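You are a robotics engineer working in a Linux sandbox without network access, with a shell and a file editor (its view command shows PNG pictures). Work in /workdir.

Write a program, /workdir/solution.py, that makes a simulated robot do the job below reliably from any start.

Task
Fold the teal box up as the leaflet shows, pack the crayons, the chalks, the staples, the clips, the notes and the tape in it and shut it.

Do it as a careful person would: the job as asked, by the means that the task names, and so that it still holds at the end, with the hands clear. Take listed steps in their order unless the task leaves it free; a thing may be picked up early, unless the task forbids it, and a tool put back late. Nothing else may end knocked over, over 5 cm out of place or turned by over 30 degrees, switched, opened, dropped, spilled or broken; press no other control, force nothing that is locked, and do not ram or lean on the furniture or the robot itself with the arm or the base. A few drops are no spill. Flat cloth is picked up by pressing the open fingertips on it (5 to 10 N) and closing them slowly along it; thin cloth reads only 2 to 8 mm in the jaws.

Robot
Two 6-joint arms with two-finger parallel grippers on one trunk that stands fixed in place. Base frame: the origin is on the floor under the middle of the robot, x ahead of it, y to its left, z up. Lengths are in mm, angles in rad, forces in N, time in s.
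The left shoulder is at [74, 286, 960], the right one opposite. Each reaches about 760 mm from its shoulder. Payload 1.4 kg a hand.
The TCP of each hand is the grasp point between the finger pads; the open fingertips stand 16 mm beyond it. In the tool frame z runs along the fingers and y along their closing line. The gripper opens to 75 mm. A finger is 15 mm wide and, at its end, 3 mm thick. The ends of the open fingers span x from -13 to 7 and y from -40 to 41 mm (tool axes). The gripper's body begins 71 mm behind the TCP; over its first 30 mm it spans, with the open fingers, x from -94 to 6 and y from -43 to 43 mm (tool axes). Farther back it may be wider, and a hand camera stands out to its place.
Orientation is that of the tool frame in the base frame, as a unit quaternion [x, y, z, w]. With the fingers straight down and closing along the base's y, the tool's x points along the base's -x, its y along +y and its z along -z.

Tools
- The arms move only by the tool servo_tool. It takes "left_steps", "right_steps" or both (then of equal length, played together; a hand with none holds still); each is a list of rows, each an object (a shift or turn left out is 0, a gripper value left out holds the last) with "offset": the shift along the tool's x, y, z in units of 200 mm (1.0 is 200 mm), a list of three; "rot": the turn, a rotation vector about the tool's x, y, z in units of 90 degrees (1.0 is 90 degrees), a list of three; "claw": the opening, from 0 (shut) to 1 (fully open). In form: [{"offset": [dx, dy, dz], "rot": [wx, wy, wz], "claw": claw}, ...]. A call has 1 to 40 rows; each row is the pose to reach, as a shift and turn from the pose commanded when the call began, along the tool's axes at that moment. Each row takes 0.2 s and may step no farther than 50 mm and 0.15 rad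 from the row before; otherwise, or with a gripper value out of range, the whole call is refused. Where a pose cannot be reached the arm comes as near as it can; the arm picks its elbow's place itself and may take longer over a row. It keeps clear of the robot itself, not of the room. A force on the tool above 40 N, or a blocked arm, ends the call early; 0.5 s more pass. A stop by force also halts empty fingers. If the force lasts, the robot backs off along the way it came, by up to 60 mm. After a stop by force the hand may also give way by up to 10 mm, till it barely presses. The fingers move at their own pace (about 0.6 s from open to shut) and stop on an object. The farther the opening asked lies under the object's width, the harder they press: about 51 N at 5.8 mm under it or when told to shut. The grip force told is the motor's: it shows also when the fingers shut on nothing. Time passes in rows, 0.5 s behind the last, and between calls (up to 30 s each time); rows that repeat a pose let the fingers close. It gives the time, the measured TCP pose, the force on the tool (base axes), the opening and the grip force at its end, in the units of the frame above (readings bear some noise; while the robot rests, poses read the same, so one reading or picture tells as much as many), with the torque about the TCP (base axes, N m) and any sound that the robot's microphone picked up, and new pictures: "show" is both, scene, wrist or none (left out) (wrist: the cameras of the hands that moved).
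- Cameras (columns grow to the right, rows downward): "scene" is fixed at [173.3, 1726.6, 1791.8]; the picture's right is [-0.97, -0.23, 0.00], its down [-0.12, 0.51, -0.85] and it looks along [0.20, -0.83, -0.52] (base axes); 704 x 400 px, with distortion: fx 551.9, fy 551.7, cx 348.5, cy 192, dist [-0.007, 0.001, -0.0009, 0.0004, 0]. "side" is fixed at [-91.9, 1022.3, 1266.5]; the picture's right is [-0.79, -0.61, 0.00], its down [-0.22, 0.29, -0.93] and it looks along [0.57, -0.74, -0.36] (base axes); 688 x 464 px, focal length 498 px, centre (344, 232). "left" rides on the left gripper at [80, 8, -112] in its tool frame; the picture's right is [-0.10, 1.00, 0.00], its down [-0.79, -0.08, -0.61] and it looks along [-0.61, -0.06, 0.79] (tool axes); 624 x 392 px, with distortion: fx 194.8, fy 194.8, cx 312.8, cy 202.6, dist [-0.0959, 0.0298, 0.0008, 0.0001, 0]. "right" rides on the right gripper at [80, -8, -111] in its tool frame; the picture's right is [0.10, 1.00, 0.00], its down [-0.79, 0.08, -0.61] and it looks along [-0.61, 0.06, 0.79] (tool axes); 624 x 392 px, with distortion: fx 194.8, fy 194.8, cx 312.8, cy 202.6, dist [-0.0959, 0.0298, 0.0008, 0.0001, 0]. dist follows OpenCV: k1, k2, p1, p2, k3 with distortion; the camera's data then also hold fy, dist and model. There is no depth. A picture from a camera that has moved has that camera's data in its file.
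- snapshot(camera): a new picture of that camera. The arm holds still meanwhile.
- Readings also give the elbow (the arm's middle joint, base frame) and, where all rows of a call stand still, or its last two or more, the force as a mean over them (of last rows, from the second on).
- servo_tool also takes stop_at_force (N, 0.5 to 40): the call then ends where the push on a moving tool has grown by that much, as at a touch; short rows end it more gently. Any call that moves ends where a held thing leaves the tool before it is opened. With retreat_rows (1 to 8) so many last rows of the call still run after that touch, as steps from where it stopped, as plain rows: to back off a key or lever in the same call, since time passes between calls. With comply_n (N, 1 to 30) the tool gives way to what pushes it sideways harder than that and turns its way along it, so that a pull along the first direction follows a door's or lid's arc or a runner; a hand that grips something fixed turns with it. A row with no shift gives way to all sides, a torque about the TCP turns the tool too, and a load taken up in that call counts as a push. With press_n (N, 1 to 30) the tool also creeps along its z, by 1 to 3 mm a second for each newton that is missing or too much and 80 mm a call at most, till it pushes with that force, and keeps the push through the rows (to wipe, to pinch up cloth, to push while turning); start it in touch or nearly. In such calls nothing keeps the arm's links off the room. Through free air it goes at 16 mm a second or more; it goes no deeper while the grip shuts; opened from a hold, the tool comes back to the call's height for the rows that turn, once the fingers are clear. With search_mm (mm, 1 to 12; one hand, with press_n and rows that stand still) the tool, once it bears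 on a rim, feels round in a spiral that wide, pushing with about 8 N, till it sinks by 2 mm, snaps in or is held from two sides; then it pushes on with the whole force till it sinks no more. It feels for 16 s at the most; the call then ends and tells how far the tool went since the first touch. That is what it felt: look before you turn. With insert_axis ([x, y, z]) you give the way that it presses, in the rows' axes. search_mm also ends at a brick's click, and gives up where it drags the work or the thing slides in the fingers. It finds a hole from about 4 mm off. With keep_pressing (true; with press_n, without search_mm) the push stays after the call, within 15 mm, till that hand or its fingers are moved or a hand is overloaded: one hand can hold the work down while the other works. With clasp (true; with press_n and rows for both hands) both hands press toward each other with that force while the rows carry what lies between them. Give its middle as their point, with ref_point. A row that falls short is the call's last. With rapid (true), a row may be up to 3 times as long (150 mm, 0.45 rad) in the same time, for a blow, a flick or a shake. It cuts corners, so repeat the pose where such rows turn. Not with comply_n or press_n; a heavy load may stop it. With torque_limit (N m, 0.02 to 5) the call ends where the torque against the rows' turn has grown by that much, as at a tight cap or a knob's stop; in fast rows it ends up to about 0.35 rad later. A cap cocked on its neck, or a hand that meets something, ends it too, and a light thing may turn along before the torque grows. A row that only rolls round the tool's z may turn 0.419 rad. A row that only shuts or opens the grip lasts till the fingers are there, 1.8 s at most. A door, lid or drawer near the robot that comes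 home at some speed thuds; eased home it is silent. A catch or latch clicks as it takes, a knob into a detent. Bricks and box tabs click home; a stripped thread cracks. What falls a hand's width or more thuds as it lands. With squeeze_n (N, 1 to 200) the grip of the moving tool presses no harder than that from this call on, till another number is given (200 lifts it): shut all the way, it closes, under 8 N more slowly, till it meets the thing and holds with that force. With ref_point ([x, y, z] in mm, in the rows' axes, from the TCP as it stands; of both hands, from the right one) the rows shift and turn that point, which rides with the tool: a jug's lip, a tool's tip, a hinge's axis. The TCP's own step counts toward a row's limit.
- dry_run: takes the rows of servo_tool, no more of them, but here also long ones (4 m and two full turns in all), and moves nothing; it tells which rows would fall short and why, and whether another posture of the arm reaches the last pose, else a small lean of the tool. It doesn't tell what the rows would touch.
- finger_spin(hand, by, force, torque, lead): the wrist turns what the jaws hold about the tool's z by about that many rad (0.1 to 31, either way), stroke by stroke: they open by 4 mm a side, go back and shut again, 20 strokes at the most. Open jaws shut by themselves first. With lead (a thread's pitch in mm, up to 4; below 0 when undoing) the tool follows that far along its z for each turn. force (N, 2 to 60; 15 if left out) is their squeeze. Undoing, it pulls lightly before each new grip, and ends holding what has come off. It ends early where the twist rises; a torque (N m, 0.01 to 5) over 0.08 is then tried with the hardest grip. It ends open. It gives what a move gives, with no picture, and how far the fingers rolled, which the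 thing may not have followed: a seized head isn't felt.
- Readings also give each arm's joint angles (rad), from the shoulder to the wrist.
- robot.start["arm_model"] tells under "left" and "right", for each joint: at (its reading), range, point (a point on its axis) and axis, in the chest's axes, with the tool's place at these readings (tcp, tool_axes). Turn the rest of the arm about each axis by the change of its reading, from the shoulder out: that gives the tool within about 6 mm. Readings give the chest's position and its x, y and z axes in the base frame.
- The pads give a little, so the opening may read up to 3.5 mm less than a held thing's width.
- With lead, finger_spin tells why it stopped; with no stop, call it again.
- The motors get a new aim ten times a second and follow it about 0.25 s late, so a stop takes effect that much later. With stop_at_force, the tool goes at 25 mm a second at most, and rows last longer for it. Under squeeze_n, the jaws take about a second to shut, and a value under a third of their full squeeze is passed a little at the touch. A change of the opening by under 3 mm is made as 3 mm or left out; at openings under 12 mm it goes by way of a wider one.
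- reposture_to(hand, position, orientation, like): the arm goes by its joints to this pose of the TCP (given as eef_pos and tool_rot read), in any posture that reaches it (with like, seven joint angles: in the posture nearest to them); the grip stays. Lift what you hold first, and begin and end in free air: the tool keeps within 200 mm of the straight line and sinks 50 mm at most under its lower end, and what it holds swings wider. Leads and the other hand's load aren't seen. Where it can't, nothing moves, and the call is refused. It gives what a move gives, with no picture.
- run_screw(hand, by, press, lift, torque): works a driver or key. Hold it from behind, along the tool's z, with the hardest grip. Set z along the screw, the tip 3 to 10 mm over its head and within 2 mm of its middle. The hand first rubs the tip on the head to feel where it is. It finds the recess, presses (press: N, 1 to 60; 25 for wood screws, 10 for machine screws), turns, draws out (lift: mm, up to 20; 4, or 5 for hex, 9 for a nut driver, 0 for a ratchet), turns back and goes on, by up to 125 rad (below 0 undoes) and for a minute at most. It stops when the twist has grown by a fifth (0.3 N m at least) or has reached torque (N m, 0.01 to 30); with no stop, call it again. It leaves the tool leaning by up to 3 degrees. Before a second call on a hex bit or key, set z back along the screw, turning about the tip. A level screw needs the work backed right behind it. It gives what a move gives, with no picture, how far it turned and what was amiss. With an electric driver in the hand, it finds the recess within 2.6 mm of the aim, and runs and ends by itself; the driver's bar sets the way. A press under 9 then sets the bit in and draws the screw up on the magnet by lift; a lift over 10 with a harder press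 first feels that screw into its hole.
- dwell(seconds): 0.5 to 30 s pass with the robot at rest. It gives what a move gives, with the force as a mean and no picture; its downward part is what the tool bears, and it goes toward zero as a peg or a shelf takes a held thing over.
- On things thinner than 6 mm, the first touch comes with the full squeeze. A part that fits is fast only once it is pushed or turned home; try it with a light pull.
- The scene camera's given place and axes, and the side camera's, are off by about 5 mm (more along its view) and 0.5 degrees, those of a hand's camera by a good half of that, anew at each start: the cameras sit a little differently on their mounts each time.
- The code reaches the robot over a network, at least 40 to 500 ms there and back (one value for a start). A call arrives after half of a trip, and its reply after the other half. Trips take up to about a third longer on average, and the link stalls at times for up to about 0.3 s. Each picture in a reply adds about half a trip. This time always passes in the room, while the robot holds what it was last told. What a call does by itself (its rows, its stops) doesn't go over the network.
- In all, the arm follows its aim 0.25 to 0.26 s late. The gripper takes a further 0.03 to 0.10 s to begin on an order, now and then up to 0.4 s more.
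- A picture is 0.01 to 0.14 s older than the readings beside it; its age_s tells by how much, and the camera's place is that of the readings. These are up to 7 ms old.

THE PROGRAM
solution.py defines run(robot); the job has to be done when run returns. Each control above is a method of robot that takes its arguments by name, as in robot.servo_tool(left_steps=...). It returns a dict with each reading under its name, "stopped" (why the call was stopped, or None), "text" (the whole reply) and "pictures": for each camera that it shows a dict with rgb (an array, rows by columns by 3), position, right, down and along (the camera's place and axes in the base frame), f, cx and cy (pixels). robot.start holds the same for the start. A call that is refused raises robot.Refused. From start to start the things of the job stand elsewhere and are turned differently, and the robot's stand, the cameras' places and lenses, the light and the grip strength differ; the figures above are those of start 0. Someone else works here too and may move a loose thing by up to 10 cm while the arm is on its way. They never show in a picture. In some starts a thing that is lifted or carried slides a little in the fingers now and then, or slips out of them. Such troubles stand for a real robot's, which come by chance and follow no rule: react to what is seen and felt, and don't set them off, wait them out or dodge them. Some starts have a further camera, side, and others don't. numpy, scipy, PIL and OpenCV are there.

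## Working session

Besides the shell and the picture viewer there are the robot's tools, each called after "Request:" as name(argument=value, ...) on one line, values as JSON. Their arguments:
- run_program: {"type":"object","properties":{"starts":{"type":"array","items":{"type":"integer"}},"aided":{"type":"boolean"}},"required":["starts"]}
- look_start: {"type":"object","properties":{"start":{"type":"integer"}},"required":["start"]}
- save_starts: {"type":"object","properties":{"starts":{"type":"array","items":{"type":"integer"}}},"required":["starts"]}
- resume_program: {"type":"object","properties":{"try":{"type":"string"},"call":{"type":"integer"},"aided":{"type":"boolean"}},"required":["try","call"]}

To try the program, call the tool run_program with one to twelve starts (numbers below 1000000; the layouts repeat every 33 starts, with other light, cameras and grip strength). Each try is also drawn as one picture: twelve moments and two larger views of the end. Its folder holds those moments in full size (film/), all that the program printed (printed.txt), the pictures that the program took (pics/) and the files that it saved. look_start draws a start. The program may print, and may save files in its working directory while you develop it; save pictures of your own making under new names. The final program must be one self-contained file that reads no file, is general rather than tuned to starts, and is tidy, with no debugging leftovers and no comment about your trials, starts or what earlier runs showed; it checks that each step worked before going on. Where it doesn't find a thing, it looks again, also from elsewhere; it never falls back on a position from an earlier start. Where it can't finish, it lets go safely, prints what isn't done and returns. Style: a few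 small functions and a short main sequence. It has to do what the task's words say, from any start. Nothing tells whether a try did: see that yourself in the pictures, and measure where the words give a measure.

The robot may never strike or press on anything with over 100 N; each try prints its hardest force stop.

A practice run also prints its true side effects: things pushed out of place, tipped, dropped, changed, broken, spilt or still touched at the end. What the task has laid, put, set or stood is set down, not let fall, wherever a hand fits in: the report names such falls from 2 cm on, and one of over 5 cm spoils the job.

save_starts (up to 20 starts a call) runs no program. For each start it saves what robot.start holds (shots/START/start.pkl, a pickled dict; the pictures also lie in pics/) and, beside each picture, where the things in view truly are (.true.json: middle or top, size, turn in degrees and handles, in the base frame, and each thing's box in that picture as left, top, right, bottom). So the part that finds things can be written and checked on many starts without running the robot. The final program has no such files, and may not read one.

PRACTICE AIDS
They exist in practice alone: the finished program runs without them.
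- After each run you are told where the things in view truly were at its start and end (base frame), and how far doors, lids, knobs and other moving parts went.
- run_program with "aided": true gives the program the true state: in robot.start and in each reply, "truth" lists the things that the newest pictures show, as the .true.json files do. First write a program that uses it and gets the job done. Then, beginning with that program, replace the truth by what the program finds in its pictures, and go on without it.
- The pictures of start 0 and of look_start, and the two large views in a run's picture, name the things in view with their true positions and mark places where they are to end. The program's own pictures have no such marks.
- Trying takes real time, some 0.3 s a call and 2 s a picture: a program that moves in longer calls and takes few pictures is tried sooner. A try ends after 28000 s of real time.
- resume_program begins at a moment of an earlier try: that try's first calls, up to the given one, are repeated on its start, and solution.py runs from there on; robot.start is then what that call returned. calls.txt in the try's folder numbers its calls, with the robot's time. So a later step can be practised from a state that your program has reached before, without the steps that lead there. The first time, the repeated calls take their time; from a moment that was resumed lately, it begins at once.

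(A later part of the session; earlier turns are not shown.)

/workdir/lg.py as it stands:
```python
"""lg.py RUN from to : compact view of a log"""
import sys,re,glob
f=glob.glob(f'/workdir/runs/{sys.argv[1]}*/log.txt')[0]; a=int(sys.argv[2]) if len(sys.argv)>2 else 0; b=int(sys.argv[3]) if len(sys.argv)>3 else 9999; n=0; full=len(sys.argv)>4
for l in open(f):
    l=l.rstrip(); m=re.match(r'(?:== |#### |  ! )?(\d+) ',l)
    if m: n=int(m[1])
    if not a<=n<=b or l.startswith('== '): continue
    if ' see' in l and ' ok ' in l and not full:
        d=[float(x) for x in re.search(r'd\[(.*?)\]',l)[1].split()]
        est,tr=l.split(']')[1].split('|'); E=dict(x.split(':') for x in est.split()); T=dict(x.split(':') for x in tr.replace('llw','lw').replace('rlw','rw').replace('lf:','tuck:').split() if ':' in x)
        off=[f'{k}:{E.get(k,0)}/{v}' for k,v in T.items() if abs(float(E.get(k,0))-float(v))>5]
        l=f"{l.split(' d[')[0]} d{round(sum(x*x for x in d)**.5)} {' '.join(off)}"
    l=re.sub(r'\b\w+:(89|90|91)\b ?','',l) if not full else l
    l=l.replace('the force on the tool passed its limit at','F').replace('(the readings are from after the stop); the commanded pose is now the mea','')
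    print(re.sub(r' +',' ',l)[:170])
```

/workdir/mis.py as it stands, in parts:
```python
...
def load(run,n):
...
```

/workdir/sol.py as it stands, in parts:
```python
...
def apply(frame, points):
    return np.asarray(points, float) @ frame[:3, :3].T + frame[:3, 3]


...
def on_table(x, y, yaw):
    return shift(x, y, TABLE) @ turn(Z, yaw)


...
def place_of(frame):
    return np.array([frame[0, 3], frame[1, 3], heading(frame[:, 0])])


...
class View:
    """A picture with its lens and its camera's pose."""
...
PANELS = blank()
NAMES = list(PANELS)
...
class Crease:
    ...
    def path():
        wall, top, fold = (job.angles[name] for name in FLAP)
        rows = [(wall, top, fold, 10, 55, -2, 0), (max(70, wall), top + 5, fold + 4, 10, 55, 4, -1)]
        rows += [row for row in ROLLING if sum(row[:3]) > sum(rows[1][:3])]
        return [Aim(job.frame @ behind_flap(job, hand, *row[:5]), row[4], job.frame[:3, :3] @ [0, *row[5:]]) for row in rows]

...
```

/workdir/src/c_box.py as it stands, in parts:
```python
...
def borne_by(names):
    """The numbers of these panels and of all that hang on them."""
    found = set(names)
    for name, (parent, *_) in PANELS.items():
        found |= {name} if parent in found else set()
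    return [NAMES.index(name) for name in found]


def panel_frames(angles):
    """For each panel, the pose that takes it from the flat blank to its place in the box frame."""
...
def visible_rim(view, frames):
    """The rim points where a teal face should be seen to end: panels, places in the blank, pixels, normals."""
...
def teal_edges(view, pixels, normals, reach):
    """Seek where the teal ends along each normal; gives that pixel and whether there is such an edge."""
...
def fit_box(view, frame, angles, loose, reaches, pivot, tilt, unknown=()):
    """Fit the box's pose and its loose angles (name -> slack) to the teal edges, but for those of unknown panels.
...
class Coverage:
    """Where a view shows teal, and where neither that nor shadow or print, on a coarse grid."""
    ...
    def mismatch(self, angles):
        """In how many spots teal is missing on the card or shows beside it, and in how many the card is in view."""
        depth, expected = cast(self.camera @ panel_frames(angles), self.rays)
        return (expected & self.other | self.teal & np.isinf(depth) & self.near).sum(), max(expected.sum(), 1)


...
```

```bash
cd /workdir; cat bench.py | head -50; cat mis.py mont.py; ls -d runs/08[45]*; ls runs/085*0/ | head -30; ls runs/085*0/pics | head; nproc; free -g
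```

```text
from cases import *
from multiprocessing import Pool
class J: pass
def one(c):
    tag,v,before,r,ang,T,tip=c; out=[]
    cand=[k for k in NAMES if abs(ang[k])>5 and k not in('wall top','inner wall')]
    rng=np.random.default_rng(int(tag[4:])); cand=list(rng.permutation(cand)[:2])+[rng.choice(['left wing','front wall','left side','right side','tuck'])]
    for k in cand:
        j=J(); j.frame=before; j.angles=dict(ang); j.angles[k]=0 if abs(ang[k])>30 else 50; j.local=lambda a:inv(before)@tip
        t=time.time(); ok=_m(j,None,v,{k:(-50 if 'ear' in k else 0,112)}); 
        vis=(visible_rim(v,inv(v.pose)@r[0]@panel_frames(ang))[0]==NAMES.index(k)).sum()
        out.append((tag,k,ok,ang[k],j.angles[k],vis,time.time()-t,LAST and list(LAST.values())[-1][3]))
    return out
import dbg; _m=dbg._measure
if __name__=='__main__':
    cs=[c for p in sys.argv[1:] for c in cases(p)]
    with Pool(2) as P: R=sum(P.map(one,cs),[])
    bad=[r for r in R if not r[2] or abs(r[3]-r[4])>6]
    for r in bad: print(r[0],r[1],r[2],f'true {r[3]:.0f} got {r[4]:.0f} vis {r[5]} share {r[7]:.2f}')
    print(len(R),len(bad),'t',np.mean([r[6] for r in R]),'share',np.percentile([r[7] for r in R],[5,25,50]))
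import sys,json,glob; from dbg import *
from PIL import Image
def load(run,n):
    P,clear,before,r,T,tip=pickle.load(open(f'runs/{run}/m_{n:03d}.pkl','rb'))
    cam=glob.glob(f'runs/{run}/k_{n:03d}_*.jpg')[0].split('_')[-1][:-4]
    fs=sorted(glob.glob(f'runs/{run}/pics/*_{cam}.json')); best=None
    for f in fs:
        j=json.load(open(f)); d=norm(np.array(j['position'])-P[:3,3])
        j['rgb']=np.array(Image.open(f[:-5]+'.png').convert('RGB')); 
        if d<60:
            k=cv2.imread(glob.glob(f'runs/{run}/k_{n:03d}_*.jpg')[0])[:,:,::-1].astype(float); e=np.median(abs(k-np.clip(j['rgb']*1.5,0,255)))+abs(k-np.clip(j['rgb']*1.5,0,255)).mean()
            if best is None or e<best[0]: best=e,j
    v=View(best[1]); v.pose=P; v.clear=np.unpackbits(clear)[:v.teal.size].reshape(v.teal.shape); return v,before,r,T,tip
def show(v,frame,angles):
    c=Coverage(v,frame); px=np.argwhere(v.clear[::4,::4])[:,::-1]*4; d,e=cast(c.camera@panel_frames(angles),c.rays)
    im=overlay(v,frame,angles,1); print(np.divide(*c.mismatch(angles)))
    for p in px[c.other&e]: cv2.circle(im,tuple(map(int,p)),1,(0,255,255),-1)
    for p in px[c.teal&np.isinf(d)&c.near]: cv2.circle(im,tuple(map(int,p)),1,(255,0,255),-1)
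    panels,flat,pix,nr=visible_rim(v,c.camera@panel_frames(angles)); good=teal_edges(v,pix,nr,2)[1]
    for p in pix[good]: cv2.circle(im,tuple(map(int,p)),1,(0,255,0),-1)
    return im
if __name__=='__main__':
    ims=[]
    for a in sys.argv[1:]:
        run,n=a.split(':'); run=glob.glob(f'runs/{run}*')[0][5:]; v,before,r,T,tip=load(run,int(n)); ims.append(show(v,r[0],r[1]))
    ims+=[ims[0]*0]*(len(ims)%2); cv2.imwrite('v/a.png',np.vstack([np.hstack(ims[i:i+2]) for i in range(0,len(ims),2)]))
import sys,glob,cv2,numpy as np
d=sorted(glob.glob('/workdir/runs/'+sys.argv[1]+'*'))[-1]; pat=sys.argv[2] if len(sys.argv)>2 else 'k_*'; n=int(sys.argv[3]) if len(sys.argv)>3 else 3; sc=float(sys.argv[4]) if len(sys.argv)>4 else 1
fs=sorted(sum((glob.glob(d+'/'+p+'.[pj][np]g') for p in pat.split(',')),[])); ims=[cv2.resize(cv2.imread(f),(int(624*sc),int(392*sc)),interpolation=cv2.INTER_AREA if sc<1 else cv2.INTER_CUBIC) for f in fs]
while len(ims)%n: ims.append(ims[0]*0)
cv2.imwrite('/workdir/v/a.png',np.vstack([np.hstack(ims[i:i+n]) for i in range(0,len(ims),n)])); print(d,len(fs))
runs/084_start0
runs/084_start1
runs/084_start2
runs/085_start0
runs/085_start1
runs/085_start4
runs/085_start8
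runs/085_start9
calls.txt
film
film.png
k_003_left.jpg
k_006_left.jpg
k_009_left.jpg
k_012_left.jpg
k_016_right.jpg
k_019_right.jpg
k_022_right.jpg
k_025_right.jpg
k_049_left.jpg
k_056_left.jpg
k_060_left.jpg
k_063_left.jpg
k_068_left.jpg
k_072_left.jpg
k_075_left.jpg
k_082_left.jpg
k_085_left.jpg
k_090_left.jpg
k_097_left.jpg
k_100_left.jpg
k_103_left.jpg
k_106_left.jpg
k_109_left.jpg
k_114_left.jpg
k_117_left.jpg
k_122_left.jpg
k_125_left.jpg
000_left.json
000_left.png
000_right.json
000_right.png
000_scene.json
000_scene.png
000_side.json
000_side.png
004_left.json
004_left.png
2
               total        used        free      shared  buff/cache   available
Mem:               3           0           3           0           0           3
Swap:              0           0           0
```

```bash
cd /workdir; for d in runs/08[45]*; do echo $d; grep -c see $d/log.txt; done; cat mock.py mockall.py
```

```text
runs/084_start0
46
runs/084_start1
30
runs/084_start2
32
runs/085_start0
67
runs/085_start1
34
runs/085_start4
13
runs/085_start8
39
runs/085_start9
82
"""kinematic stand-in for smoke tests"""
from dbg import *
import dv,copy
class Mock:
    class Refused(Exception): pass
    def __init__(s,n,state=None):
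        s.start=pickle.load(open(f'/workdir/shots/{n}/start.pkl','rb')); s.A={h:Arm(s.start,h) for h in ('left','right')}
        b=dv.truth(n)['teal box']; s.B=on_table(*b['centre'][:2],b['yaw']); s.ang={k:0 for k in NAMES}; s.start['truth']=list(dv.truth(n).values()); s.rows=0; s.rays=None
    def reply(s,pics={}):
        r={'text':'','stopped':None,'pictures':pics}
        for h,a in s.A.items():
            r.update({h+'_joint angles':np.insert(a.read,2,0),h+'_opening':a.opening,h+'_wrist_force':[0,0,0],h+'_torque':[0,0,0],h+'_gripper_force':0,h+'_eef_pos':a.command[:3,3],h+'_tool_rot':Rotation.from_matrix(a.command[:3,:3]).as_quat()})
        return r
    def servo_tool(s,left_steps=None,right_steps=None,**k):
        for h,R in (('left',left_steps),('right',right_steps)):
            if not R: continue
            a=s.A[h]; assert len(R)<=40; P=a.command; s.rows+=len(R)
            for r in R:
                T=a.command@pose(rot(np.array(r['rot'])*np.pi/2),np.array(r['offset'])*200); d,g=apart(P,T); assert d<=50 and g<=8.59,(d,g); assert 0<=r['claw']<=1; P=T; q=a.solve((P@shift(0,0,16))[None])[0][0]; a.read=np.clip(a.read,q-STICTION,q+STICTION)
            a.command=P; a.opening=max(R[-1]['claw']*75,getattr(s,'width',2.5))
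        return s.reply()
    def sync(s,job):
        s.job=job; s.B=job.frame; s.ang=dict(job.angles); s.A={a.name:copy.deepcopy(a) for a in job.arms}
    def reposture_to(s,**k): return s.reply()
    def dwell(s,seconds): return s.reply()
    def snapshot(s,camera):
        p=dict(s.start['pictures'][camera])
        if camera in s.A:
            a=s.A[camera]; T=a.tip()@a.mount; p.update(position=T[:3,3],right=T[:3,0],down=T[:3,1],along=T[:3,2])
        v=View(p); H,W=v.teal.shape; px=np.mgrid[:H:2,:W:2].reshape(2,-1).T[:,::-1]
        d,t=cast(inv(v.pose)@s.B@panel_frames(s.ang),v.rays(px)); im=np.where(t[:,None],[25,85,85],np.where(d[:,None]<1e8,[60,45,30],110)).reshape(H//2,W//2,3)
        p['rgb']=cv2.resize(im.astype(np.uint8),(W,H),interpolation=cv2.INTER_NEAREST); return {'text':'','stopped':None,'pictures':{camera:p}}
def oracle(job,arm,view,spans={},tilt=1):
    for k,sp in spans.items():
        a=job.angles[k]; job.angles[k]=-44 if sp[1]==8 else 78 if 'ear' in k else 45 if k in('back wall','lid') else 32 if k=='front wall' else 22 if a<8 else 65 if a<50 else 94
        if 'side' in k and job.angles[k]>80:
            for e in ('front','back'): job.angles[k.split()[0]+f' {e} ear']=-44
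    return True
def fast():
    import dbg
    sol.measure=dbg.measure=oracle; TRACE[0]=0; sol.Rig.picture=lambda s,a:None; sol.mark=dbg.mark=lambda *a:None
    sol.is_packed=lambda *a:True; sol.sight=lambda j,a,n,g:[j.travel(a,j.things[n]@shift(0,0,60)@g,75),setattr(j.robot.rb,'width',THINGS[n].size[1]-1)]; put=sol.put; sol.put=lambda j,*a:[put(j,*a),setattr(j.robot.rb,'width',2.5)]
if __name__=='__main__':
    fast()
    import solution,os; os.makedirs('/tmp/m',exist_ok=True); os.chdir('/tmp/m'); m=Mock(int(sys.argv[1])); solution.run(m); print('rows',m.rows)
"""planner check on layouts with the kinematic mock"""
from mock import *
import mock,io,contextlib,os
fast()
def prep(n):
    m=Mock(n); job=begin(m); job.frame=m.B; T=dv.truth(n)
    job.things={k:shift(*T[k]['centre'][:2],BOARD)@turn(Z,T[k]['yaw']) for k in THINGS if k in T}
    o=T.get('order board') or {'centre':np.mean([T[k]['centre'] for k in THINGS if k in T],0),'yaw':T['crayons']['yaw']}; v=View(m.start['pictures']['scene'])
    try: e=EDGES[n]
    except: map_table(job,[v]); e=job.edge
    stub_map(job,e,(*o['centre'][:2],o['yaw']),(e+345,250))
    return m,job
EDGES={}
if __name__=='__main__':
  os.makedirs('/tmp/m',exist_ok=True); os.chdir('/tmp/m')
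  for n in map(int,sys.argv[1:]):
    m,job=prep(n); out=[f'{n} e{job.edge:.0f} {place_of(job.frame).round()}']
    def tr(j,a,tag,*k):
        if tag.startswith('choose hold'): 
            w=tag.split(); h,wl,r=float(w[-5]),float(w[-3]),float(w[-1])
            if h<15 or wl<5 or r<0.05: out.append(f'HOLD({h:.0f},{wl:.0f},{r})')
        elif tag.startswith('choose way'): pass
        elif tag.startswith('choose'): out.append(a.name[0]+tag.split()[1])
        elif tag.startswith('arrange'): out.append('>'+','.join(tag.split('[')[1].replace(']','').split()))
    sol.trace=tr; sol.is_shut=lambda *a:True
    rk=sol.rock_in
    def rock(j,*a): j.clicks=2; rk(j,*a); j.robot.rb.width=2.5
    sol.rock_in=rock
    for st in (fold_sides,fold_front,lock_wall,fold_back,pack_all,shut_lid):
        out.append('|'); m.width=8.7 if st is lock_wall else 2.5; t0=time.process_time()
        try: st(job)
        except Exception as e:
            import traceback; out.append(traceback.format_exc()[-600:]); break
    sol.rock_in=rk
    print(*out,'rows',m.rows,flush=True)
```

```bash
cd /workdir; for r in 084_start0 084_start1 085_start0 085_start1 085_start8 085_start9; do echo "== $r"; python3 lg.py $r 26 999 | grep -E "see. (BAD|ok d[0-9]+ [a-z])" | cut -c1-150 | head -40; done
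```

```text
== 084_start0
133 seel BAD 0.85/0.01 d[-0.3 4.3 -0.4] rfe:-13 rbe:-20 | rfe:-13 rbe:-14 box 460,152,742 -73 t0
219 seel BAD 0.94/0.01 d[-1.3 2.3 -1.1] rfe:-14 rbe:-15 ls:99 lfe:-45 lbe:-45 | ls:97 lfe:-45 lbe:-45 box 460,151,741 -73 t0
236 seel BAD 0.98/0.01 d[ 0. -1. 0.3] rfe:-13 rbe:-16 ls:97 lfe:8 lbe:-43 | lfe:1 ls:97 iw:1 lbe:-45 rfe:-13 rs:88 box 460,151,741 -73 t0
253 seel BAD 0.96/0.01 d[ 0.4 -1.1 0.2] rfe:-13 rbe:-16 ls:95 lfe:16 lbe:-42 | lfe:2 ls:97 iw:1 lbe:-45 rfe:-13 rs:88 box 461,151,741 -73 t0
270 seel BAD 0.96/0.01 d[ 0.5 -1.7 0.5] rfe:-13 rbe:-16 ls:95 lfe:16 lbe:-42 | lfe:2 ls:98 iw:1 lbe:-45 rfe:-13 rs:88 box 462,151,742 -72 t0
287 seel BAD 0.96/0.00 d[-0.1 -1.5 0.5] rfe:-13 rbe:-16 ls:95 lfe:12 lbe:-42 | lfe:2 ls:98 lbe:-45 rfe:-13 rs:88 box 462,151,742 -72 t0
== 084_start1
== 085_start0
97 seel BAD 0.93/0.01 d[ 5.3 -2.6 0.7] ls:74 lfe:-60 lbe:-2 | ls:79 lbe:-3 lfe:-3 box 472,161,741 -101 t0
100 seel BAD 0.93/0.01 d[-7.8 -1.8 -2.2] ls:78 lfe:-3 | ls:79 lbe:-3 lfe:-3 box 472,161,741 -101 t0
103 seel BAD 0.80/0.03 d[-1.8 -2.8 0.9] ls:76 | ls:79 lfe:-3 lbe:-3 box 472,161,741 -101 t0
177 seel BAD 0.00/0.08 d[-0. 0. 0.] rfe:-52 rbe:-48 ls:92 lfe:-36 lbe:-37 | rs:81 rbe:-3 rfe:-3 ls:82 box 449,172,742 -95 t0
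180 seel BAD 0.88/0.01 d[-20.7 11.8 -0.8] rs:74 rfe:-11 ls:85 lfe:-36 lbe:-37 | rs:81 rbe:-3 rfe:-3 box 449,172,742 -95 t0
198 seel BAD 0.79/0.01 d[-4.3 8.6 0.8] rs:93 rfe:-2 rbe:4 lfe:-36 lbe:-37 | rs:83 rfe:-5 rbe:-5 ls:82 box 450,183,741 -97 t0
217 seel BAD 0.92/0.01 d[ 1.3 2.9 -0. ] rs:94 rfe:-33 rbe:-36 ls:82 lfe:-36 lbe:-37 | rs:92 rfe:-33 rbe:-33 ls:82 box 452,187,741 -97 t0
220 seel BAD 0.96/0.02 d[-0.8 0.5 1.4] rs:94 rfe:-33 rbe:-38 ls:82 lfe:-36 lbe:-37 | rs:92 rfe:-33 rbe:-33 ls:82 box 452,187,741 -97 t0
223 seel BAD 0.96/0.01 d[-1.2 1.1 -0.4] rs:93 rfe:-33 rbe:-48 ls:82 lfe:-36 lbe:-37 | rs:92 rfe:-33 rbe:-33 ls:82 box 452,187,741 -97 t0
240 seel BAD 0.92/0.02 d[27.6 -6.9 -0.2] rs:93 rfe:-33 rbe:-33 ls:83 lfe:12 lbe:-37 | lfe:5 ls:93 rfe:-33 lbe:-36 rs:92 box 468,171,742 -104 t0
243 seel BAD 0.92/0.02 d[-0.8 -0.8 -0. ] rs:93 rfe:-33 rbe:-33 ls:83 lfe:20 lbe:-37 | lfe:5 ls:93 lbe:-36 rs:92 box 468,171,742 -104 t0
260 seel BAD 0.96/0.01 d[23.1 -4.5 0.4] rs:93 rfe:-34 rbe:-33 lfe:20 lbe:-34 | lfe:23 rfe:-33 rs:92 lbe:-36 box 479,158,741 -111 t0
291 seer BAD 0.60/0.06 d[0. 0. 0.] rs:88 rfe:79 rbe:-34 lfe:101 lbe:-35 | rs:88 rfe:78 rbe:-33 box 449,62,741 -103 t0
303 seer BAD 0.70/0.04 d[-0. 0. 0.] fw:13 rs:87 rfe:78 rbe:-32 ls:86 lfe:101 lbe:-34 | rs:88 rfe:78 rbe:-34 fw:19 box 453,72,742 -102 t0
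309 seer BAD 0.19/0.12 d[0. 0. 0.] fw:19 rs:88 rfe:77 rbe:-33 ls:92 lfe:102 lbe:-36 | rs:88 rfe:78 rbe:-34 fw:19 box 453,72,742 -102 t0
356 seel BAD 0.00/0.86 d[0. 0. 0.] fw:20 rs:86 rfe:77 rbe:-35 ls:80 lfe:101 lbe:-34 | iw:8 wt:34 fw:52 rfe:82 lfe:82 rs:83 ls:84 box 352,244,742 174 t
359 seel BAD 0.70/0.15 d[0. 0. 0.] fw:20 rs:86 rfe:77 rbe:-35 ls:82 lfe:101 lbe:-31 | iw:8 wt:34 fw:52 lfe:82 rfe:82 ls:84 rs:83 box 352,244,742 174 t
362 seel BAD 0.25/0.11 d[0. 0. 0.] fw:21 rs:86 rfe:77 rbe:-35 ls:80 lfe:101 lbe:-34 | iw:8 wt:34 fw:52 lfe:82 rfe:82 ls:84 rs:83 box 352,244,742 174 t
365 seel BAD 0.21/0.09 d[0. 0. 0.] fw:20 rs:86 rfe:77 rbe:-35 ls:80 lfe:101 lbe:-33 | iw:8 wt:34 fw:52 lfe:82 rfe:82 ls:84 rs:83 box 352,244,742 174 t
368 seel BAD 0.72/0.14 d[0. 0. 0.] fw:20 rs:86 rfe:77 rbe:-35 ls:82 lfe:101 lbe:-31 | iw:8 wt:34 fw:52 lfe:82 rfe:82 ls:84 rs:83 box 352,244,742 174 t
371 seel BAD 0.70/0.17 d[0. 0. 0.] fw:20 rs:84 rfe:78 rbe:-33 ls:82 lfe:100 lbe:-34 | iw:8 wt:34 fw:52 lfe:82 rfe:82 ls:84 rs:83 box 352,244,742 174 t
374 seel BAD 0.59/0.19 d[0. 0. 0.] fw:20 rs:87 rfe:80 rbe:-35 ls:83 lfe:100 lbe:-31 | iw:8 wt:34 fw:52 lfe:82 rfe:82 ls:84 rs:83 box 352,244,742 174 t
== 085_start1
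76 seel BAD 0.51/0.01 d[0. 0. 0.] | rs:46 box 424,280,742 -63 t0
158 seel BAD 0.91/0.01 d[ 13.8 -21.4 -3.7] rs:94 rfe:-40 rbe:-41 ls:27 lfe:-60 lbe:11 | ls:82 lfe:-8 lbe:-9 rs:82 box 443,251,742 -59 t0
176 seer BAD 0.76/0.05 d[0.3 3.8 5.2] rs:81 rfe:-36 rbe:-39 ls:107 lfe:-10 | rs:82 lfe:-8 rfe:-35 rbe:-40 ls:82 box 444,253,741 -59 t0
179 seer BAD 0.67/0.06 d[-0. 0. 0.] rs:83 rfe:-36 rbe:-42 ls:103 | lfe:-8 ls:82 lbe:-9 rfe:-35 rs:82 box 444,253,741 -59 t0
182 seer BAD 0.86/0.04 d[ 1.5 -1.4 -1.7] rs:84 rfe:-34 rbe:-41 ls:107 lfe:-24 | lfe:-8 ls:82 lbe:-9 rfe:-35 rs:82 box 444,253,741 -59 t0
185 seer BAD 0.58/0.03 d[-0. -0. 0.] rs:84 rfe:-36 rbe:-41 ls:103 | lfe:-8 ls:82 lbe:-9 rs:82 rfe:-35 box 444,253,741 -59 t0
188 seer BAD 0.78/0.02 d[-8.3 30.4 -0.6] rs:84 rfe:-36 rbe:-41 ls:104 lfe:-40 | lfe:-8 ls:82 lbe:-9 rfe:-35 box 444,253,741 -59 t0
191 seer BAD 0.82/0.01 d[ 5.1 -22.3 5.8] rs:81 rfe:-36 rbe:-41 ls:107 lfe:-24 | lfe:-8 ls:82 lbe:-9 rfe:-35 box 444,253,741 -59 t0
194 seer BAD 0.37/0.12 d[0. 0. 0.] rs:84 rfe:-36 rbe:-41 ls:107 | lfe:-8 ls:82 lbe:-9 rfe:-35 box 444,253,741 -59 t0
== 085_start8
90 seel BAD 0.50/0.02 d[0. 0. 0.] rs:22 | rs:51 box 286,99,741 -91 t0
120 seel BAD 0.10/0.26 d[-0. 0. 0.] rs:17 ls:21 | ls:24 box 286,96,741 -91 t0
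150 seel BAD 0.97/0.02 d[14.2 0. 0.6] rs:24 ls:17 lfe:-60 lbe:-36 | ls:92 lbe:-34 lfe:-34 rs:38 box 297,93,742 -89 t0
153 seel BAD 0.55/0.04 d[0. 0. 0.] rs:27 ls:93 lfe:-18 lbe:-36 | ls:92 lbe:-34 lfe:-34 box 297,93,742 -89 t0
183 seel BAD 0.00/0.06 d[-0. 0. -0.] rs:68 rbe:-60 ls:92 lfe:-33 lbe:-35 | rs:80 rbe:-3 rfe:-2 ls:92 box 298,99,742 -90 t0
202 seel BAD 0.92/0.01 d[0.9 1.6 0.9] rs:94 rfe:-34 rbe:-24 ls:92 lfe:-33 lbe:-34 | rs:92 rbe:-34 rfe:-34 ls:92 box 299,102,741 -90 t0
205 seel BAD 0.94/0.03 d[ 0.8 1.3 -1.9] rs:108 rfe:-52 rbe:-8 ls:92 lfe:-33 lbe:-35 | rs:92 rfe:-34 rbe:-34 ls:92 box 299,102,741 -90 t0
208 seel BAD 0.92/0.01 d[-0. 3.1 1.8] rs:93 rfe:-32 rbe:-35 ls:92 lfe:-33 lbe:-35 | rs:92 rfe:-34 rbe:-34 ls:92 box 299,102,741 -90 t0
211 seel BAD 0.96/0.02 d[ 1. -0.2 -1.6] rbe:-32 ls:94 lfe:-34 lbe:-35 | rs:92 rfe:-34 rbe:-34 ls:92 box 299,102,741 -90 t0
214 seel BAD 0.97/0.04 d[ 1.1 -3.9 -2.2] rs:108 rfe:-36 ls:92 lfe:-33 lbe:-35 | rs:92 rfe:-34 rbe:-34 ls:92 box 299,102,741 -90 t0
217 seel BAD 0.79/0.03 d[ -0.1 -2.8 -11. ] rs:94 rfe:-25 rbe:-48 ls:92 lfe:-33 lbe:-35 | rs:92 rfe:-34 rbe:-34 ls:92 box 299,102,741 -90 t0
220 seel BAD 0.98/0.02 d[1.5 7.5 9.8] rfe:-20 rbe:-32 ls:92 lfe:-33 lbe:-35 | rs:92 rfe:-34 rbe:-34 ls:92 box 299,102,741 -90 t0
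== 085_start9
123 seel BAD 0.40/0.11 d[ 0. 0. -0.] lfe:-60 lbe:-48 | ls:83 lbe:-34 lfe:-34 box 480,314,742 70 t0
126 seel BAD 0.74/0.01 d[0.9 1.5 2.3] ls:107 lfe:8 lbe:-40 | ls:83 lbe:-34 lfe:-34 box 480,314,742 70 t0
129 seel BAD 0.96/0.01 d[-1.5 2.3 -2.7] ls:84 lfe:-40 lbe:-34 | ls:83 lbe:-34 lfe:-34 box 480,314,742 70 t0
147 seel BAD 0.94/0.01 d[ 6.8 14.6 0.1] lfe:-48 lbe:-36 | ls:88 lbe:-37 lfe:-36 box 486,329,742 71 t0
150 seel BAD 0.87/0.02 d[2.2 1.1 0.1] ls:88 lfe:-36 lbe:-38 | ls:88 lbe:-37 lfe:-36 box 486,329,742 71 t0
153 seel BAD 0.96/0.01 d[-1.3 -1.6 -0.8] lfe:-32 lbe:-37 | ls:88 lbe:-37 lfe:-36 box 486,329,742 71 t0
185 seel BAD 0.58/0.10 d[0. 0. 0.] rs:109 lfe:-37 lbe:-38 | rs:65 ls:88 box 485,327,741 70 t0
188 seel BAD 0.29/0.20 d[0. 0. 0.] rs:108 ls:93 lfe:-40 lbe:-38 | rs:65 ls:88 lbe:-37 box 485,327,741 70 t0
191 seel BAD 0.60/0.08 d[0. 0. 0.] rs:109 lfe:-39 lbe:-37 | rs:65 ls:88 lbe:-37 box 485,327,741 70 t0
194 seel BAD 0.40/0.04 d[0. 0. 0.] rs:106 ls:93 lfe:-39 lbe:-38 | rs:65 ls:88 lbe:-37 box 485,327,741 70 t0
197 seel BAD 0.84/0.17 d[0. 0. 0.] rs:109 lfe:-39 lbe:-38 | rs:65 ls:88 lbe:-37 box 485,327,741 70 t0
203 seel BAD 0.93/0.10 d[0. 0. 0.] rs:109 lfe:-37 lbe:-36 | rs:65 ls:88 box 485,327,741 70 t0
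206 seel BAD 0.37/0.15 d[0. 0. 0.] rs:108 lfe:-39 lbe:-36 | ls:88 rs:65 lfe:-36 lbe:-37 box 485,327,741 70 t0
209 seel BAD 0.80/0.08 d[0. 0. 0.] rs:109 lfe:-39 lbe:-36 | ls:88 rs:65 lfe:-36 lbe:-37 box 485,327,741 70 t0
221 seel BAD 0.68/0.09 d[0. 0. 0.] rs:108 lfe:-37 lbe:-36 | rs:60 ls:88 box 486,327,742 70 t0
224 seel BAD 0.49/0.15 d[-0. 0. 0.] rs:107 ls:88 lbe:-36 | lfe:-36 ls:88 lbe:-37 box 486,327,742 70 t0
227 seel BAD 0.96/0.02 d[ 1.7 -3.4 0.5] rs:108 ls:88 lfe:-60 lbe:-36 | lfe:-36 ls:88 lbe:-37 box 486,327,742 70 t0
233 seel BAD 0.92/0.10 d[ 0. 0. -0.] rs:108 ls:88 lfe:-37 lbe:-36 | rs:60 ls:88 box 486,327,742 70 t0
236 seel BAD 0.39/0.15 d[ 0. 0. -0.] rs:107 ls:86 lfe:-36 lbe:-36 | ls:88 rs:60 lfe:-36 box 486,327,742 70 t0
239 seel BAD 0.12/0.11 d[ 0. 0. -0.] rs:108 ls:86 lfe:-36 lbe:-36 | ls:88 rs:60 lfe:-36 box 486,327,742 70 t0
251 seel BAD 0.70/0.09 d[0. 0. 0.] rs:107 lfe:-37 lbe:-36 | rs:59 ls:88 box 487,328,742 71 t0
254 seel BAD 0.51/0.15 d[0. 0. 0.] rs:107 ls:88 lbe:-36 | lfe:-36 ls:88 lbe:-37 box 487,328,742 71 t0
257 seel BAD 0.99/0.02 d[ 2.1 -2.5 1.2] rs:107 ls:88 lfe:-34 lbe:-36 | lfe:-36 ls:88 lbe:-37 box 487,328,742 71 t0
263 seel BAD 0.88/0.10 d[0. 0. 0.] rs:107 ls:88 lfe:-37 lbe:-36 | rs:59 ls:88 box 487,328,742 71 t0
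266 seel BAD 0.39/0.16 d[0. 0. 0.] rs:107 ls:86 lfe:-36 lbe:-36 | ls:88 rs:59 lfe:-36 box 487,328,742 71 t0
269 seel BAD 0.14/0.12 d[0. 0. 0.] rs:107 ls:87 lfe:-36 lbe:-36 | ls:88 rs:59 lfe:-36 box 487,328,742 71 t0
281 seel BAD 0.68/0.10 d[0. 0. 0.] rs:108 lfe:-37 lbe:-36 | rs:58 ls:88 box 487,329,742 71 t0
284 seel BAD 0.47/0.14 d[0. 0. 0.] rs:107 ls:88 lfe:-8 lbe:-36 | lfe:-36 ls:88 lbe:-37 box 487,329,742 71 t0
287 seel BAD 0.99/0.02 d[ 2.2 -2.7 1.8] rs:108 ls:88 lfe:-34 lbe:-36 | lfe:-36 ls:88 lbe:-37 box 487,329,742 71 t0
293 seel BAD 0.91/0.10 d[0. 0. 0.] rs:107 lfe:-37 lbe:-36 | rs:58 ls:88 box 487,329,742 71 t0
296 seel BAD 0.40/0.15 d[0. 0. 0.] rs:106 ls:86 lfe:-36 lbe:-36 | ls:88 rs:58 lfe:-36 box 487,329,742 71 t0
299 seel BAD 0.12/0.11 d[0. 0. 0.] rs:107 ls:86 lfe:-36 lbe:-36 | ls:88 rs:58 lfe:-36 box 487,329,742 71 t0
311 seel BAD 0.67/0.10 d[ 0. -0. 0.] rs:108 lfe:-37 lbe:-36 | rs:57 ls:88 box 487,329,741 71 t0
314 seel BAD 0.47/0.15 d[-0. -0. 0.] rs:107 ls:87 lfe:-12 lbe:-36 | lfe:-36 ls:88 lbe:-37 box 487,329,741 71 t0
317 seel BAD 0.99/0.01 d[ 0.6 -3. 0. ] rs:108 ls:88 lfe:-34 lbe:-36 | lfe:-36 ls:88 lbe:-37 box 487,329,741 71 t0
323 seel BAD 0.93/0.11 d[ 0. -0. 0.] rs:108 ls:88 lfe:-37 lbe:-36 | rs:57 ls:88 box 487,329,741 71 t0
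326 seel BAD 0.38/0.15 d[-0. -0. 0.] rs:107 ls:86 lfe:-36 lbe:-36 | ls:88 rs:57 lfe:-36 box 487,329,741 71 t0
329 seel BAD 0.14/0.13 d[-0. -0. 0.] rs:108 ls:87 lfe:-36 lbe:-36 | ls:88 rs:57 lfe:-36 box 487,329,741 71 t0
341 seel BAD 0.68/0.10 d[0. 0. 0.] rs:107 lfe:-37 lbe:-36 | rs:56 ls:88 box 487,329,741 71 t0
344 seel BAD 0.43/0.13 d[0. 0. 0.] rs:106 ls:87 lfe:-61 lbe:-36 | lfe:-36 ls:88 lbe:-37 box 487,329,741 71 t0
```

```bash
cd /workdir; python3 mis.py 085_start9:185 085_start9:188 085_start9:191 085_start1:176 085_start1:182 085_start8:205
```

```text
0.09824734633423846
0.19865884325230512
0.08057248873575404
0.050261780104712044
0.03592814371257485
0.027119700748129676
```

View /workdir/v/a.png

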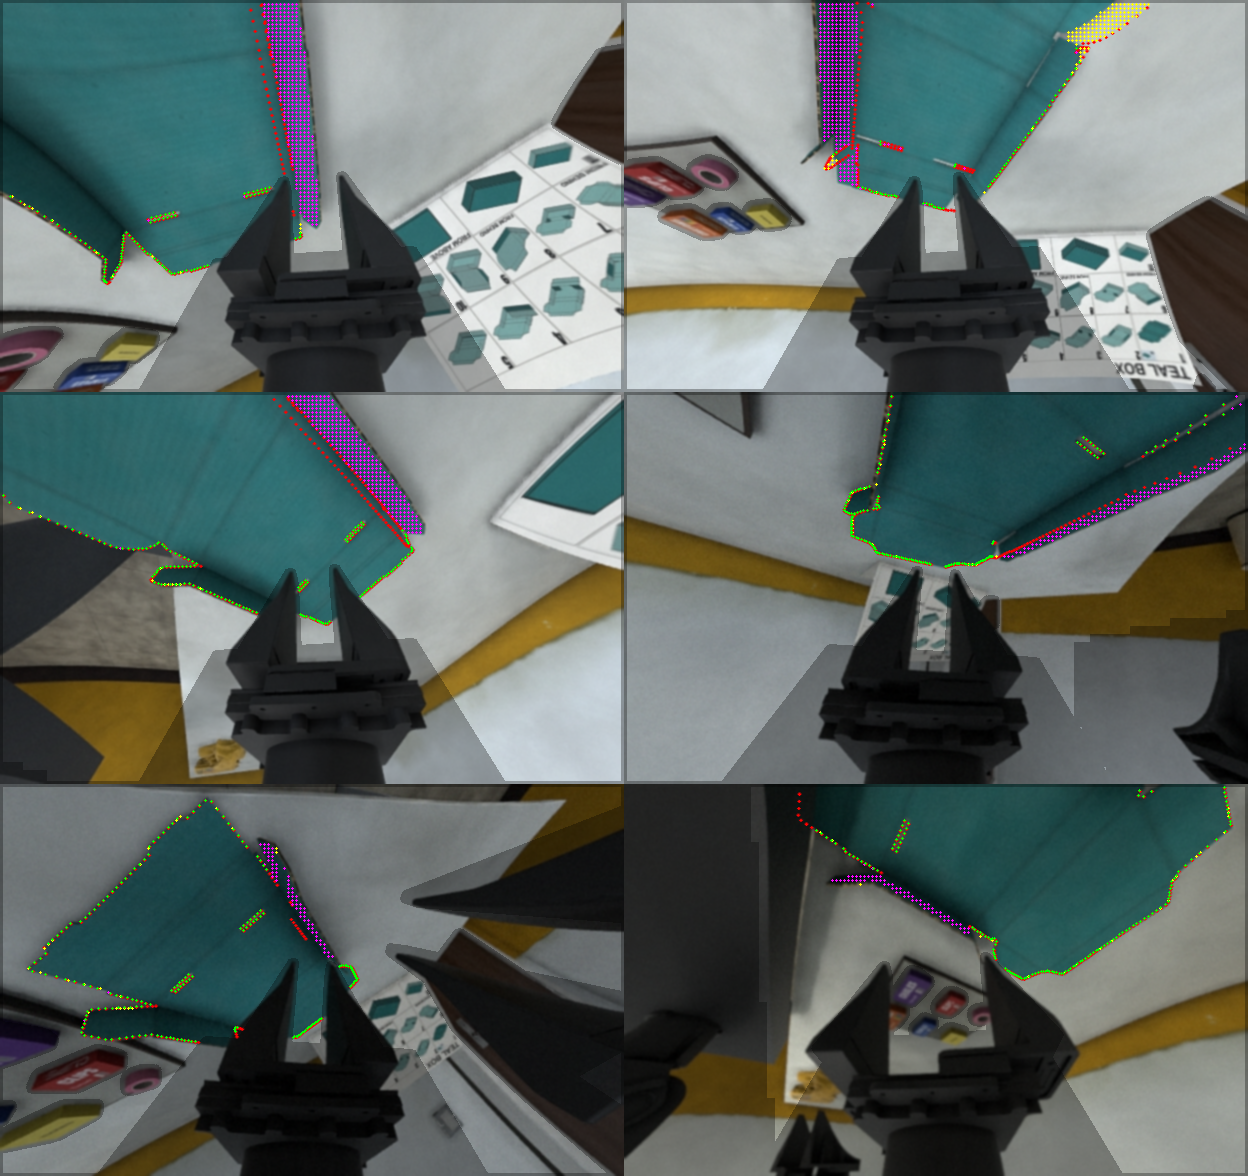

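```bash
cd /workdir; cat > wrong.py <<'E'
import re,sys,glob
for f in sorted(sum((glob.glob(f'runs/{p}*/log.txt') for p in sys.argv[1:]),[])):
    stuck=set()
    for l in open(f):
        if ' see' in l and ' ok ' in l:
            est,tr=l.split(']')[1].split('|'); E=dict(x.split(':') for x in est.split()); T=dict(x.split(':') for x in tr.replace('llw','lw').replace('rlw','rw').replace('lf:','tuck:').split() if ':' in x)
            off={k:(E.get(k,0),v) for k,v in T.items() if abs(float(E.get(k,0))-float(v))>7}
            new={k:v for k,v in off.items() if k not in stuck}; stuck=(stuck-set(T))|set(off)
            if new: print(f.split('/')[1],l.split(' d[')[0],new)
E
python3 wrong.py 084 085
```

```text
084_start0 163 seel ok 0.89/0.01 {'ls': ('7', '21')}
085_start0 183 seel ok 0.92/0.01 {'ls': ('92', '82')}
085_start0 263 seel ok 0.90/0.02 {'lfe': ('101', '23')}
085_start0 306 seer ok 0.87/0.02 {'ls': ('91', '76')}
085_start0 321 seer ok 0.69/0.03 {'fw': ('23', '31')}
085_start1 73 seel ok 0.83/0.01 {'rs': (0, '46')}
085_start1 161 seel ok 0.73/0.02 {'ls': ('108', '82'), 'lbe': (0, '-9')}
085_start8 74 seel ok 0.83/0.01 {'rs': ('25', '35')}
085_start9 182 seel ok 0.66/0.01 {'rs': ('109', '65')}
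```

```bash
cd /workdir; python3 mis.py 084_start0:163 085_start0:263 085_start1:73 085_start1:161 085_start9:182 085_start0:183
```

```text
0.0075419952005485085
0.0158004158004158
0.005774165953806672
0.01812688821752266
0.01366120218579235
0.009864036256998134
```

View /workdir/v/a.png

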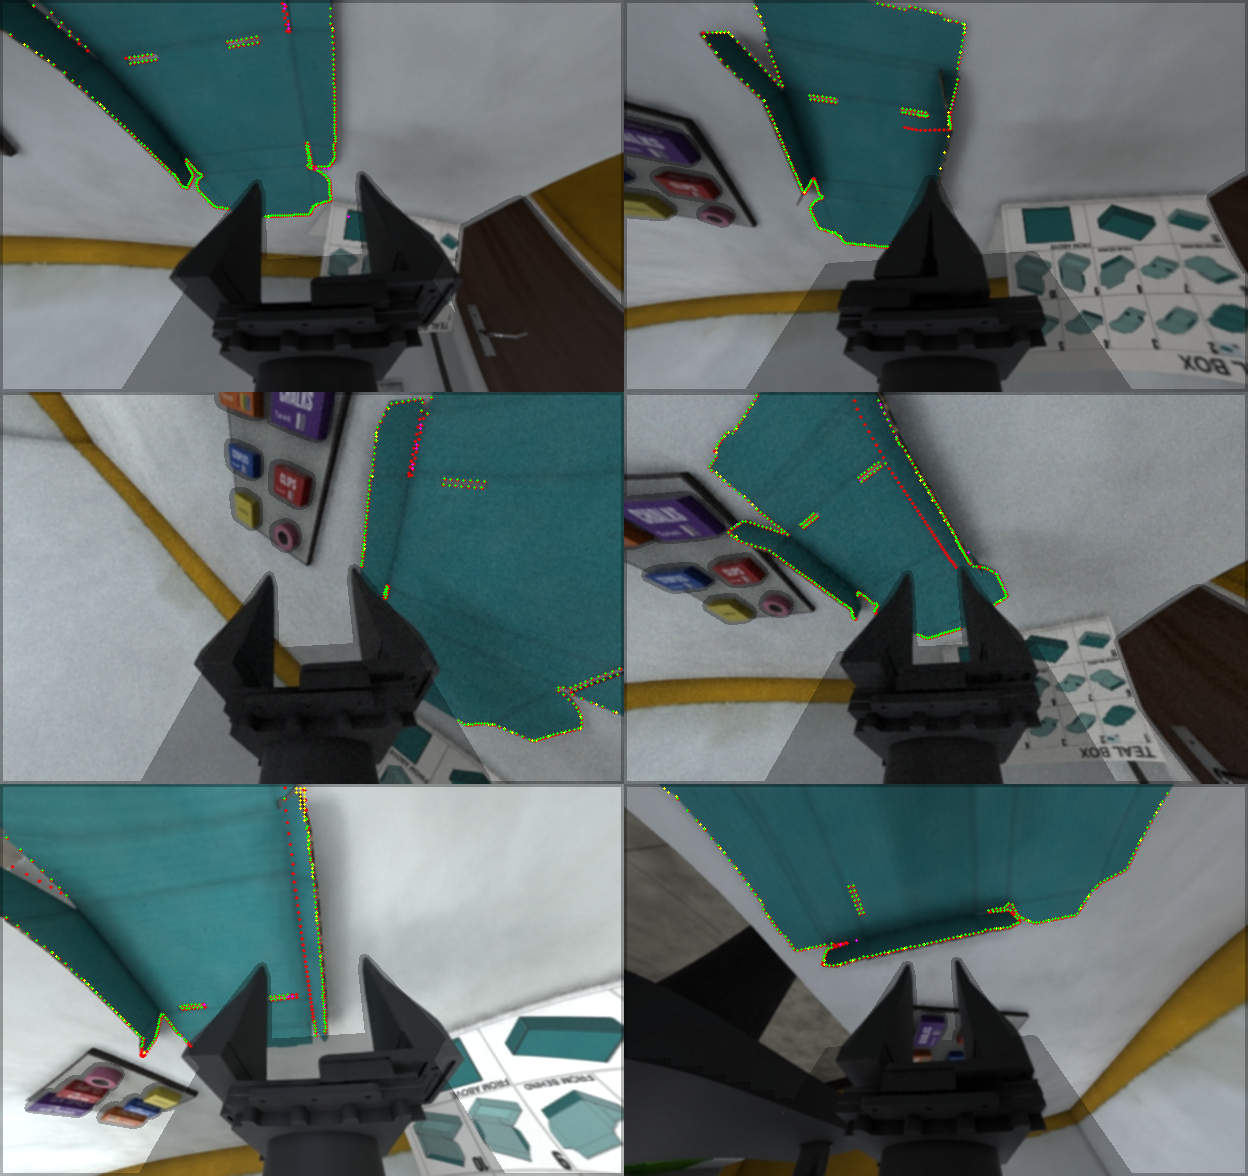

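```bash
cd /workdir; ls runs/*/m_*.pkl | cut -d/ -f2 | uniq -c | tr '\n' ' '; cat > cache.py <<'E'
"""cache.py RUNGLOB.. : measure calls -> cases/RUN_N.pkl"""
from dbg import *
import glob,json,os
from PIL import Image
os.makedirs('cases',exist_ok=True)
TN={'lid flap':'tuck','left lid wing':'left wing','right lid wing':'right wing'}
for d in sorted(sum((glob.glob(f'runs/{p}*') for p in sys.argv[1:]),[])):
    J={c:[(f,json.load(open(f))) for f in sorted(glob.glob(f'{d}/pics/*_{c}.json')) if 'true' not in f] for c in ('left','right')}
    for m in sorted(glob.glob(d+'/m_*.pkl')):
        n=m[-7:-4]; out=f'cases/{d[5:]}_{n}.pkl'
        if os.path.exists(out): continue
        P,clear,before,r,T,tip=pickle.load(open(m,'rb'))[:6]
        ks=glob.glob(f'{d}/k_{n}_*.jpg')
        if not ks: continue
        cam=ks[0].split('_')[-1][:-4]; k=cv2.imread(ks[0])[:,:,::-1].astype(np.float32); best=None
        for f,j in J.get(cam,[]):
            if norm(np.array(j['position'])-P[:3,3])<60:
                rgb=cv2.imread(f[:-5]+'.png')[:,:,::-1]; e=abs(k-np.clip(rgb*1.5,0,255)); e=np.median(e)+e.mean()
                if best is None or e<best[0]: best=e,f,j
        if best is None: continue
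        ang={TN.get(k,k):t['now'] for k,t in T.items() if 'now' in t}
        pickle.dump(dict(file=best[1],P=P,clear=clear,before=before,r=r,ang=ang,box=T.get('teal box'),tip=tip),open(out,'wb'))
E
time python3 cache.py 084 085 07 08 06; ls cases | wc -l; python3 - <<'E'
import pickle
c=pickle.load(open('/workdir/cases/085_start0_263.pkl','rb')); print(c['ang'],c['box'])
E
```

```text
     14 025_start15      16 027_start15      14 028_start15       6 029_start15       2 030_start15       4 031_start15       2 032_start15       2 033_start15       6 034_start15      27 035_start15      26 036_start15       2 037_start15      10 038_start15       5 039_start15       2 040_start15       2 041_start15       2 042_start15       4 043_start15       4 044_start15      10 045_start15       4 046_start15       4 047_start15       4 048_start15       4 049_start15      15 050_start15       2 051_start15       4 052_start15       1 053_start15       2 054_start15       4 055_start15       2 056_start15       5 057_start15       1 058_start15       2 059_start15       8 060_start15       1 062_start15      11 063_start15       6 064_start15      45 065_start15       1 066_start15       1 067_start15       1 068_start15       8 071_start15       1 072_start15       8 074_start0       8 074_start11       8 074_start4       8 074_start8       9 075_start15       1 076_start15       1 077_start15       1 078_start15       1 079_start15       2 080_start15       1 081_start15      14 082_start15       7 083_start15      46 084_start0      30 084_start1      32 084_start2      67 085_start0      34 085_start1      13 085_start4      39 085_start8      82 085_start9 495
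{'inner wall': 0.4, 'wall top': 0.2, 'front wall': 0.0, 'right front ear': -32.9, 'left front ear': 23.1, 'right side': 91.8, 'left side': 90.7, 'back wall': 0.0, 'left back ear': -36.3, 'left wing': 0.1, 'lid': -0.0, 'right back ear': -33.0, 'right wing': 0.2} {'name': 'teal box', 'centre': [479.0, 158.0, 741.0], 'size': [213.0, 148.0, 3.0], 'yaw': -111.0, 'tilt': 0, 'foot_top_z': [740.0, 743.0]}
real	2m12.574s
user	1m49.824s
sys	0m20.338s
```

```bash
cd /workdir; cat > cs.py <<'E'
from dbg import *
import glob,json
def load(f):
    c=pickle.load(open(f,'rb')); j=json.load(open(c['file'])); j['rgb']=cv2.imread(c['file'][:-5]+'.png')[:,:,::-1]
    v=View(j); v.pose=c['P']; v.clear=np.unpackbits(c['clear'])[:v.teal.size].reshape(v.teal.shape).copy()
    ang={k:0. for k in NAMES}; ang.update(c['ang']); c['ang']=ang; c['v']=v; c['tag']=f.split('/')[-1][:-4]; return c
E
cat > b1.py <<'E'
from cs import *
from multiprocessing import Pool
def scan2(view,frame,angles,name,grid,ignored):
    cov=Coverage(view,frame); out=[]; mine=np.setdiff1d(borne_by([name]),ignored)
    for a in grid:
        bent={**angles,name:a}; panels,_,pix,nr=visible_rim(view,cov.camera@panel_frames(bent)); f=teal_edges(view,pix,nr,2.5)[1]; use=~np.isin(panels,ignored); m=np.isin(panels,mine)
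        out.append((f[use].sum(),(~f[use]).sum(),cov.mismatch(bent)[0],f[m].sum(),(~f[m]).sum()))
    return np.array(out)
def one(f):
    c=load(f); v,ang=c['v'],c['ang']; res=[]
    pivot=(inv(c['before'])@c['tip'])[:3,3]; place=place_of(c['before'])
    if c['box'] is None or c['box']['tilt']>3: return res
    good=fit_box(v,on_table(*place),ang,{},(24,16,8,4,2),pivot,1)
    if good[3]<0.6: return res
    vis=visible_rim(v,inv(v.pose)@good[0]@panel_frames(ang))[0]
    cand=[k for k in NAMES if abs(ang[k])>5 and k not in('wall top','inner wall','lid') and (vis==NAMES.index(k)).sum()>0 and not (ang['inner wall']>60 and ('front' in k or 'side' in k))]
    rng=np.random.default_rng(int(f[-7:-4]))
    for k in rng.permutation(cand)[:2]:
        a=dict(ang); a[k]=0 if abs(ang[k])>40 else 60; ign=[]
        if 'side' in k:
            for e in NAMES:
                if PANELS[e][0]==k and ang[e]<-8: a[e]=0; ign.append(NAMES.index(e))
        fr=fit_box(v,on_table(*place),a,{},(24,16,8,4),pivot,1,[k])[0]
        grid=np.arange(-60 if 'ear' in k else 0,109,4.); t=time.time()
        res.append((c['tag'],k,ang[k],grid,scan2(v,fr,a,k,grid,ign),norm(apply(fr@inv(good[0]),apply(good[0],[0,0,0]))-good[0][:3,3]),time.time()-t))
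    return res
if __name__=='__main__':
    fs=[f for f in sorted(glob.glob('cases/*.pkl'))]
    with Pool(2) as P: R=sum(P.map(one,fs,4),[])
    pickle.dump(R,open('b1.pkl','wb')); print(len(R),np.mean([r[-1] for r in R]))
E
export OMP_NUM_THREADS=1 OPENBLAS_NUM_THREADS=1; time python3 b1.py
```

```text
Still running in the background as job /tmp/bash_jobs.1000/209e3df184ba (pid 9928).
```

```bash
cd /workdir; grep -h -B3 -A1 "robot's body" runs/08[45]*/log.txt | cut -c1-260 | head -50; grep -h "robot's body" runs/*/calls.txt | cut -c1-400 | head -5
```

```text
   left choose way -1 0
75 seel ok 0.82/0.00 d[-0.7 -1.  -0.9] rs:62 | rs:63 box 331,158,741 12 t0
80 fold 35 132 50 28 l [ 76.  -15.   11.9] F [-3.4  1.2 24.9] o 23.6 rs:138 rfe:-7 rbe:-7 box 332,158,741 13 t0
  ! 81 ["left hand out of reach, approached as far as the arm can: row 4 (row 4: the arm would meet the robot's body; short by 9.0 mm and 0.105 rad)"]
#### 81 recover
--
   left choose 2
   left choose way 1 0
49 seel ok 0.85/0.01 d[ 0.5 -0.9  5.3] |  box 283,97,741 -91 t0
  ! 55 ["left hand out of reach, approached as far as the arm can: row 2 (row 2: the arm would meet the robot's body; short by 13.0 mm and 0.105 rad)"]
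#### 55 recover
--
   left choose 2
   left choose way 1 0
64 seel ok 0.73/0.02 d[-0.   1.5  3.4] rs:13 | rs:15 box 285,101,741 -91 t0
  ! 68 ["left hand out of reach, approached as far as the arm can: row 16 (row 16: the arm would meet the robot's body; short by 11.0 mm and 0.087 rad)"]
#### 68 recover
--
   left choose 1
   left choose way 1 0
77 seel ok 0.65/0.02 d[0.2 2.  1.2] rs:27 | rs:35 box 285,102,741 -91 t0
  ! 81 ["left hand out of reach, approached as far as the arm can: row 17 (row 17: the arm would meet the robot's body; short by 11.0 mm and 0.07 rad)"]
#### 81 recover
--
   left choose way 1 0
90 seel BAD 0.50/0.02 d[0. 0. 0.] rs:22 | rs:51 box 286,99,741 -91 t0
93 seel ok 0.69/0.03 d[ 2.5  1.6 -0.1] rs:23 | rs:51 box 286,99,741 -91 t0
  ! 97 ["left hand out of reach, approached as far as the arm can: row 18 (row 18: the arm would meet the robot's body; short by 5.0 mm and 0.087 rad)"]
#### 97 recover
```

```bash
ps aux | grep b1.py | head -4; cat /tmp/bash_jobs.1000/209e3df184ba/std*
```

```text
agent    10183  0.0  0.0   4320  2660 ?        S    01:19   0:00 grep b1.py
```

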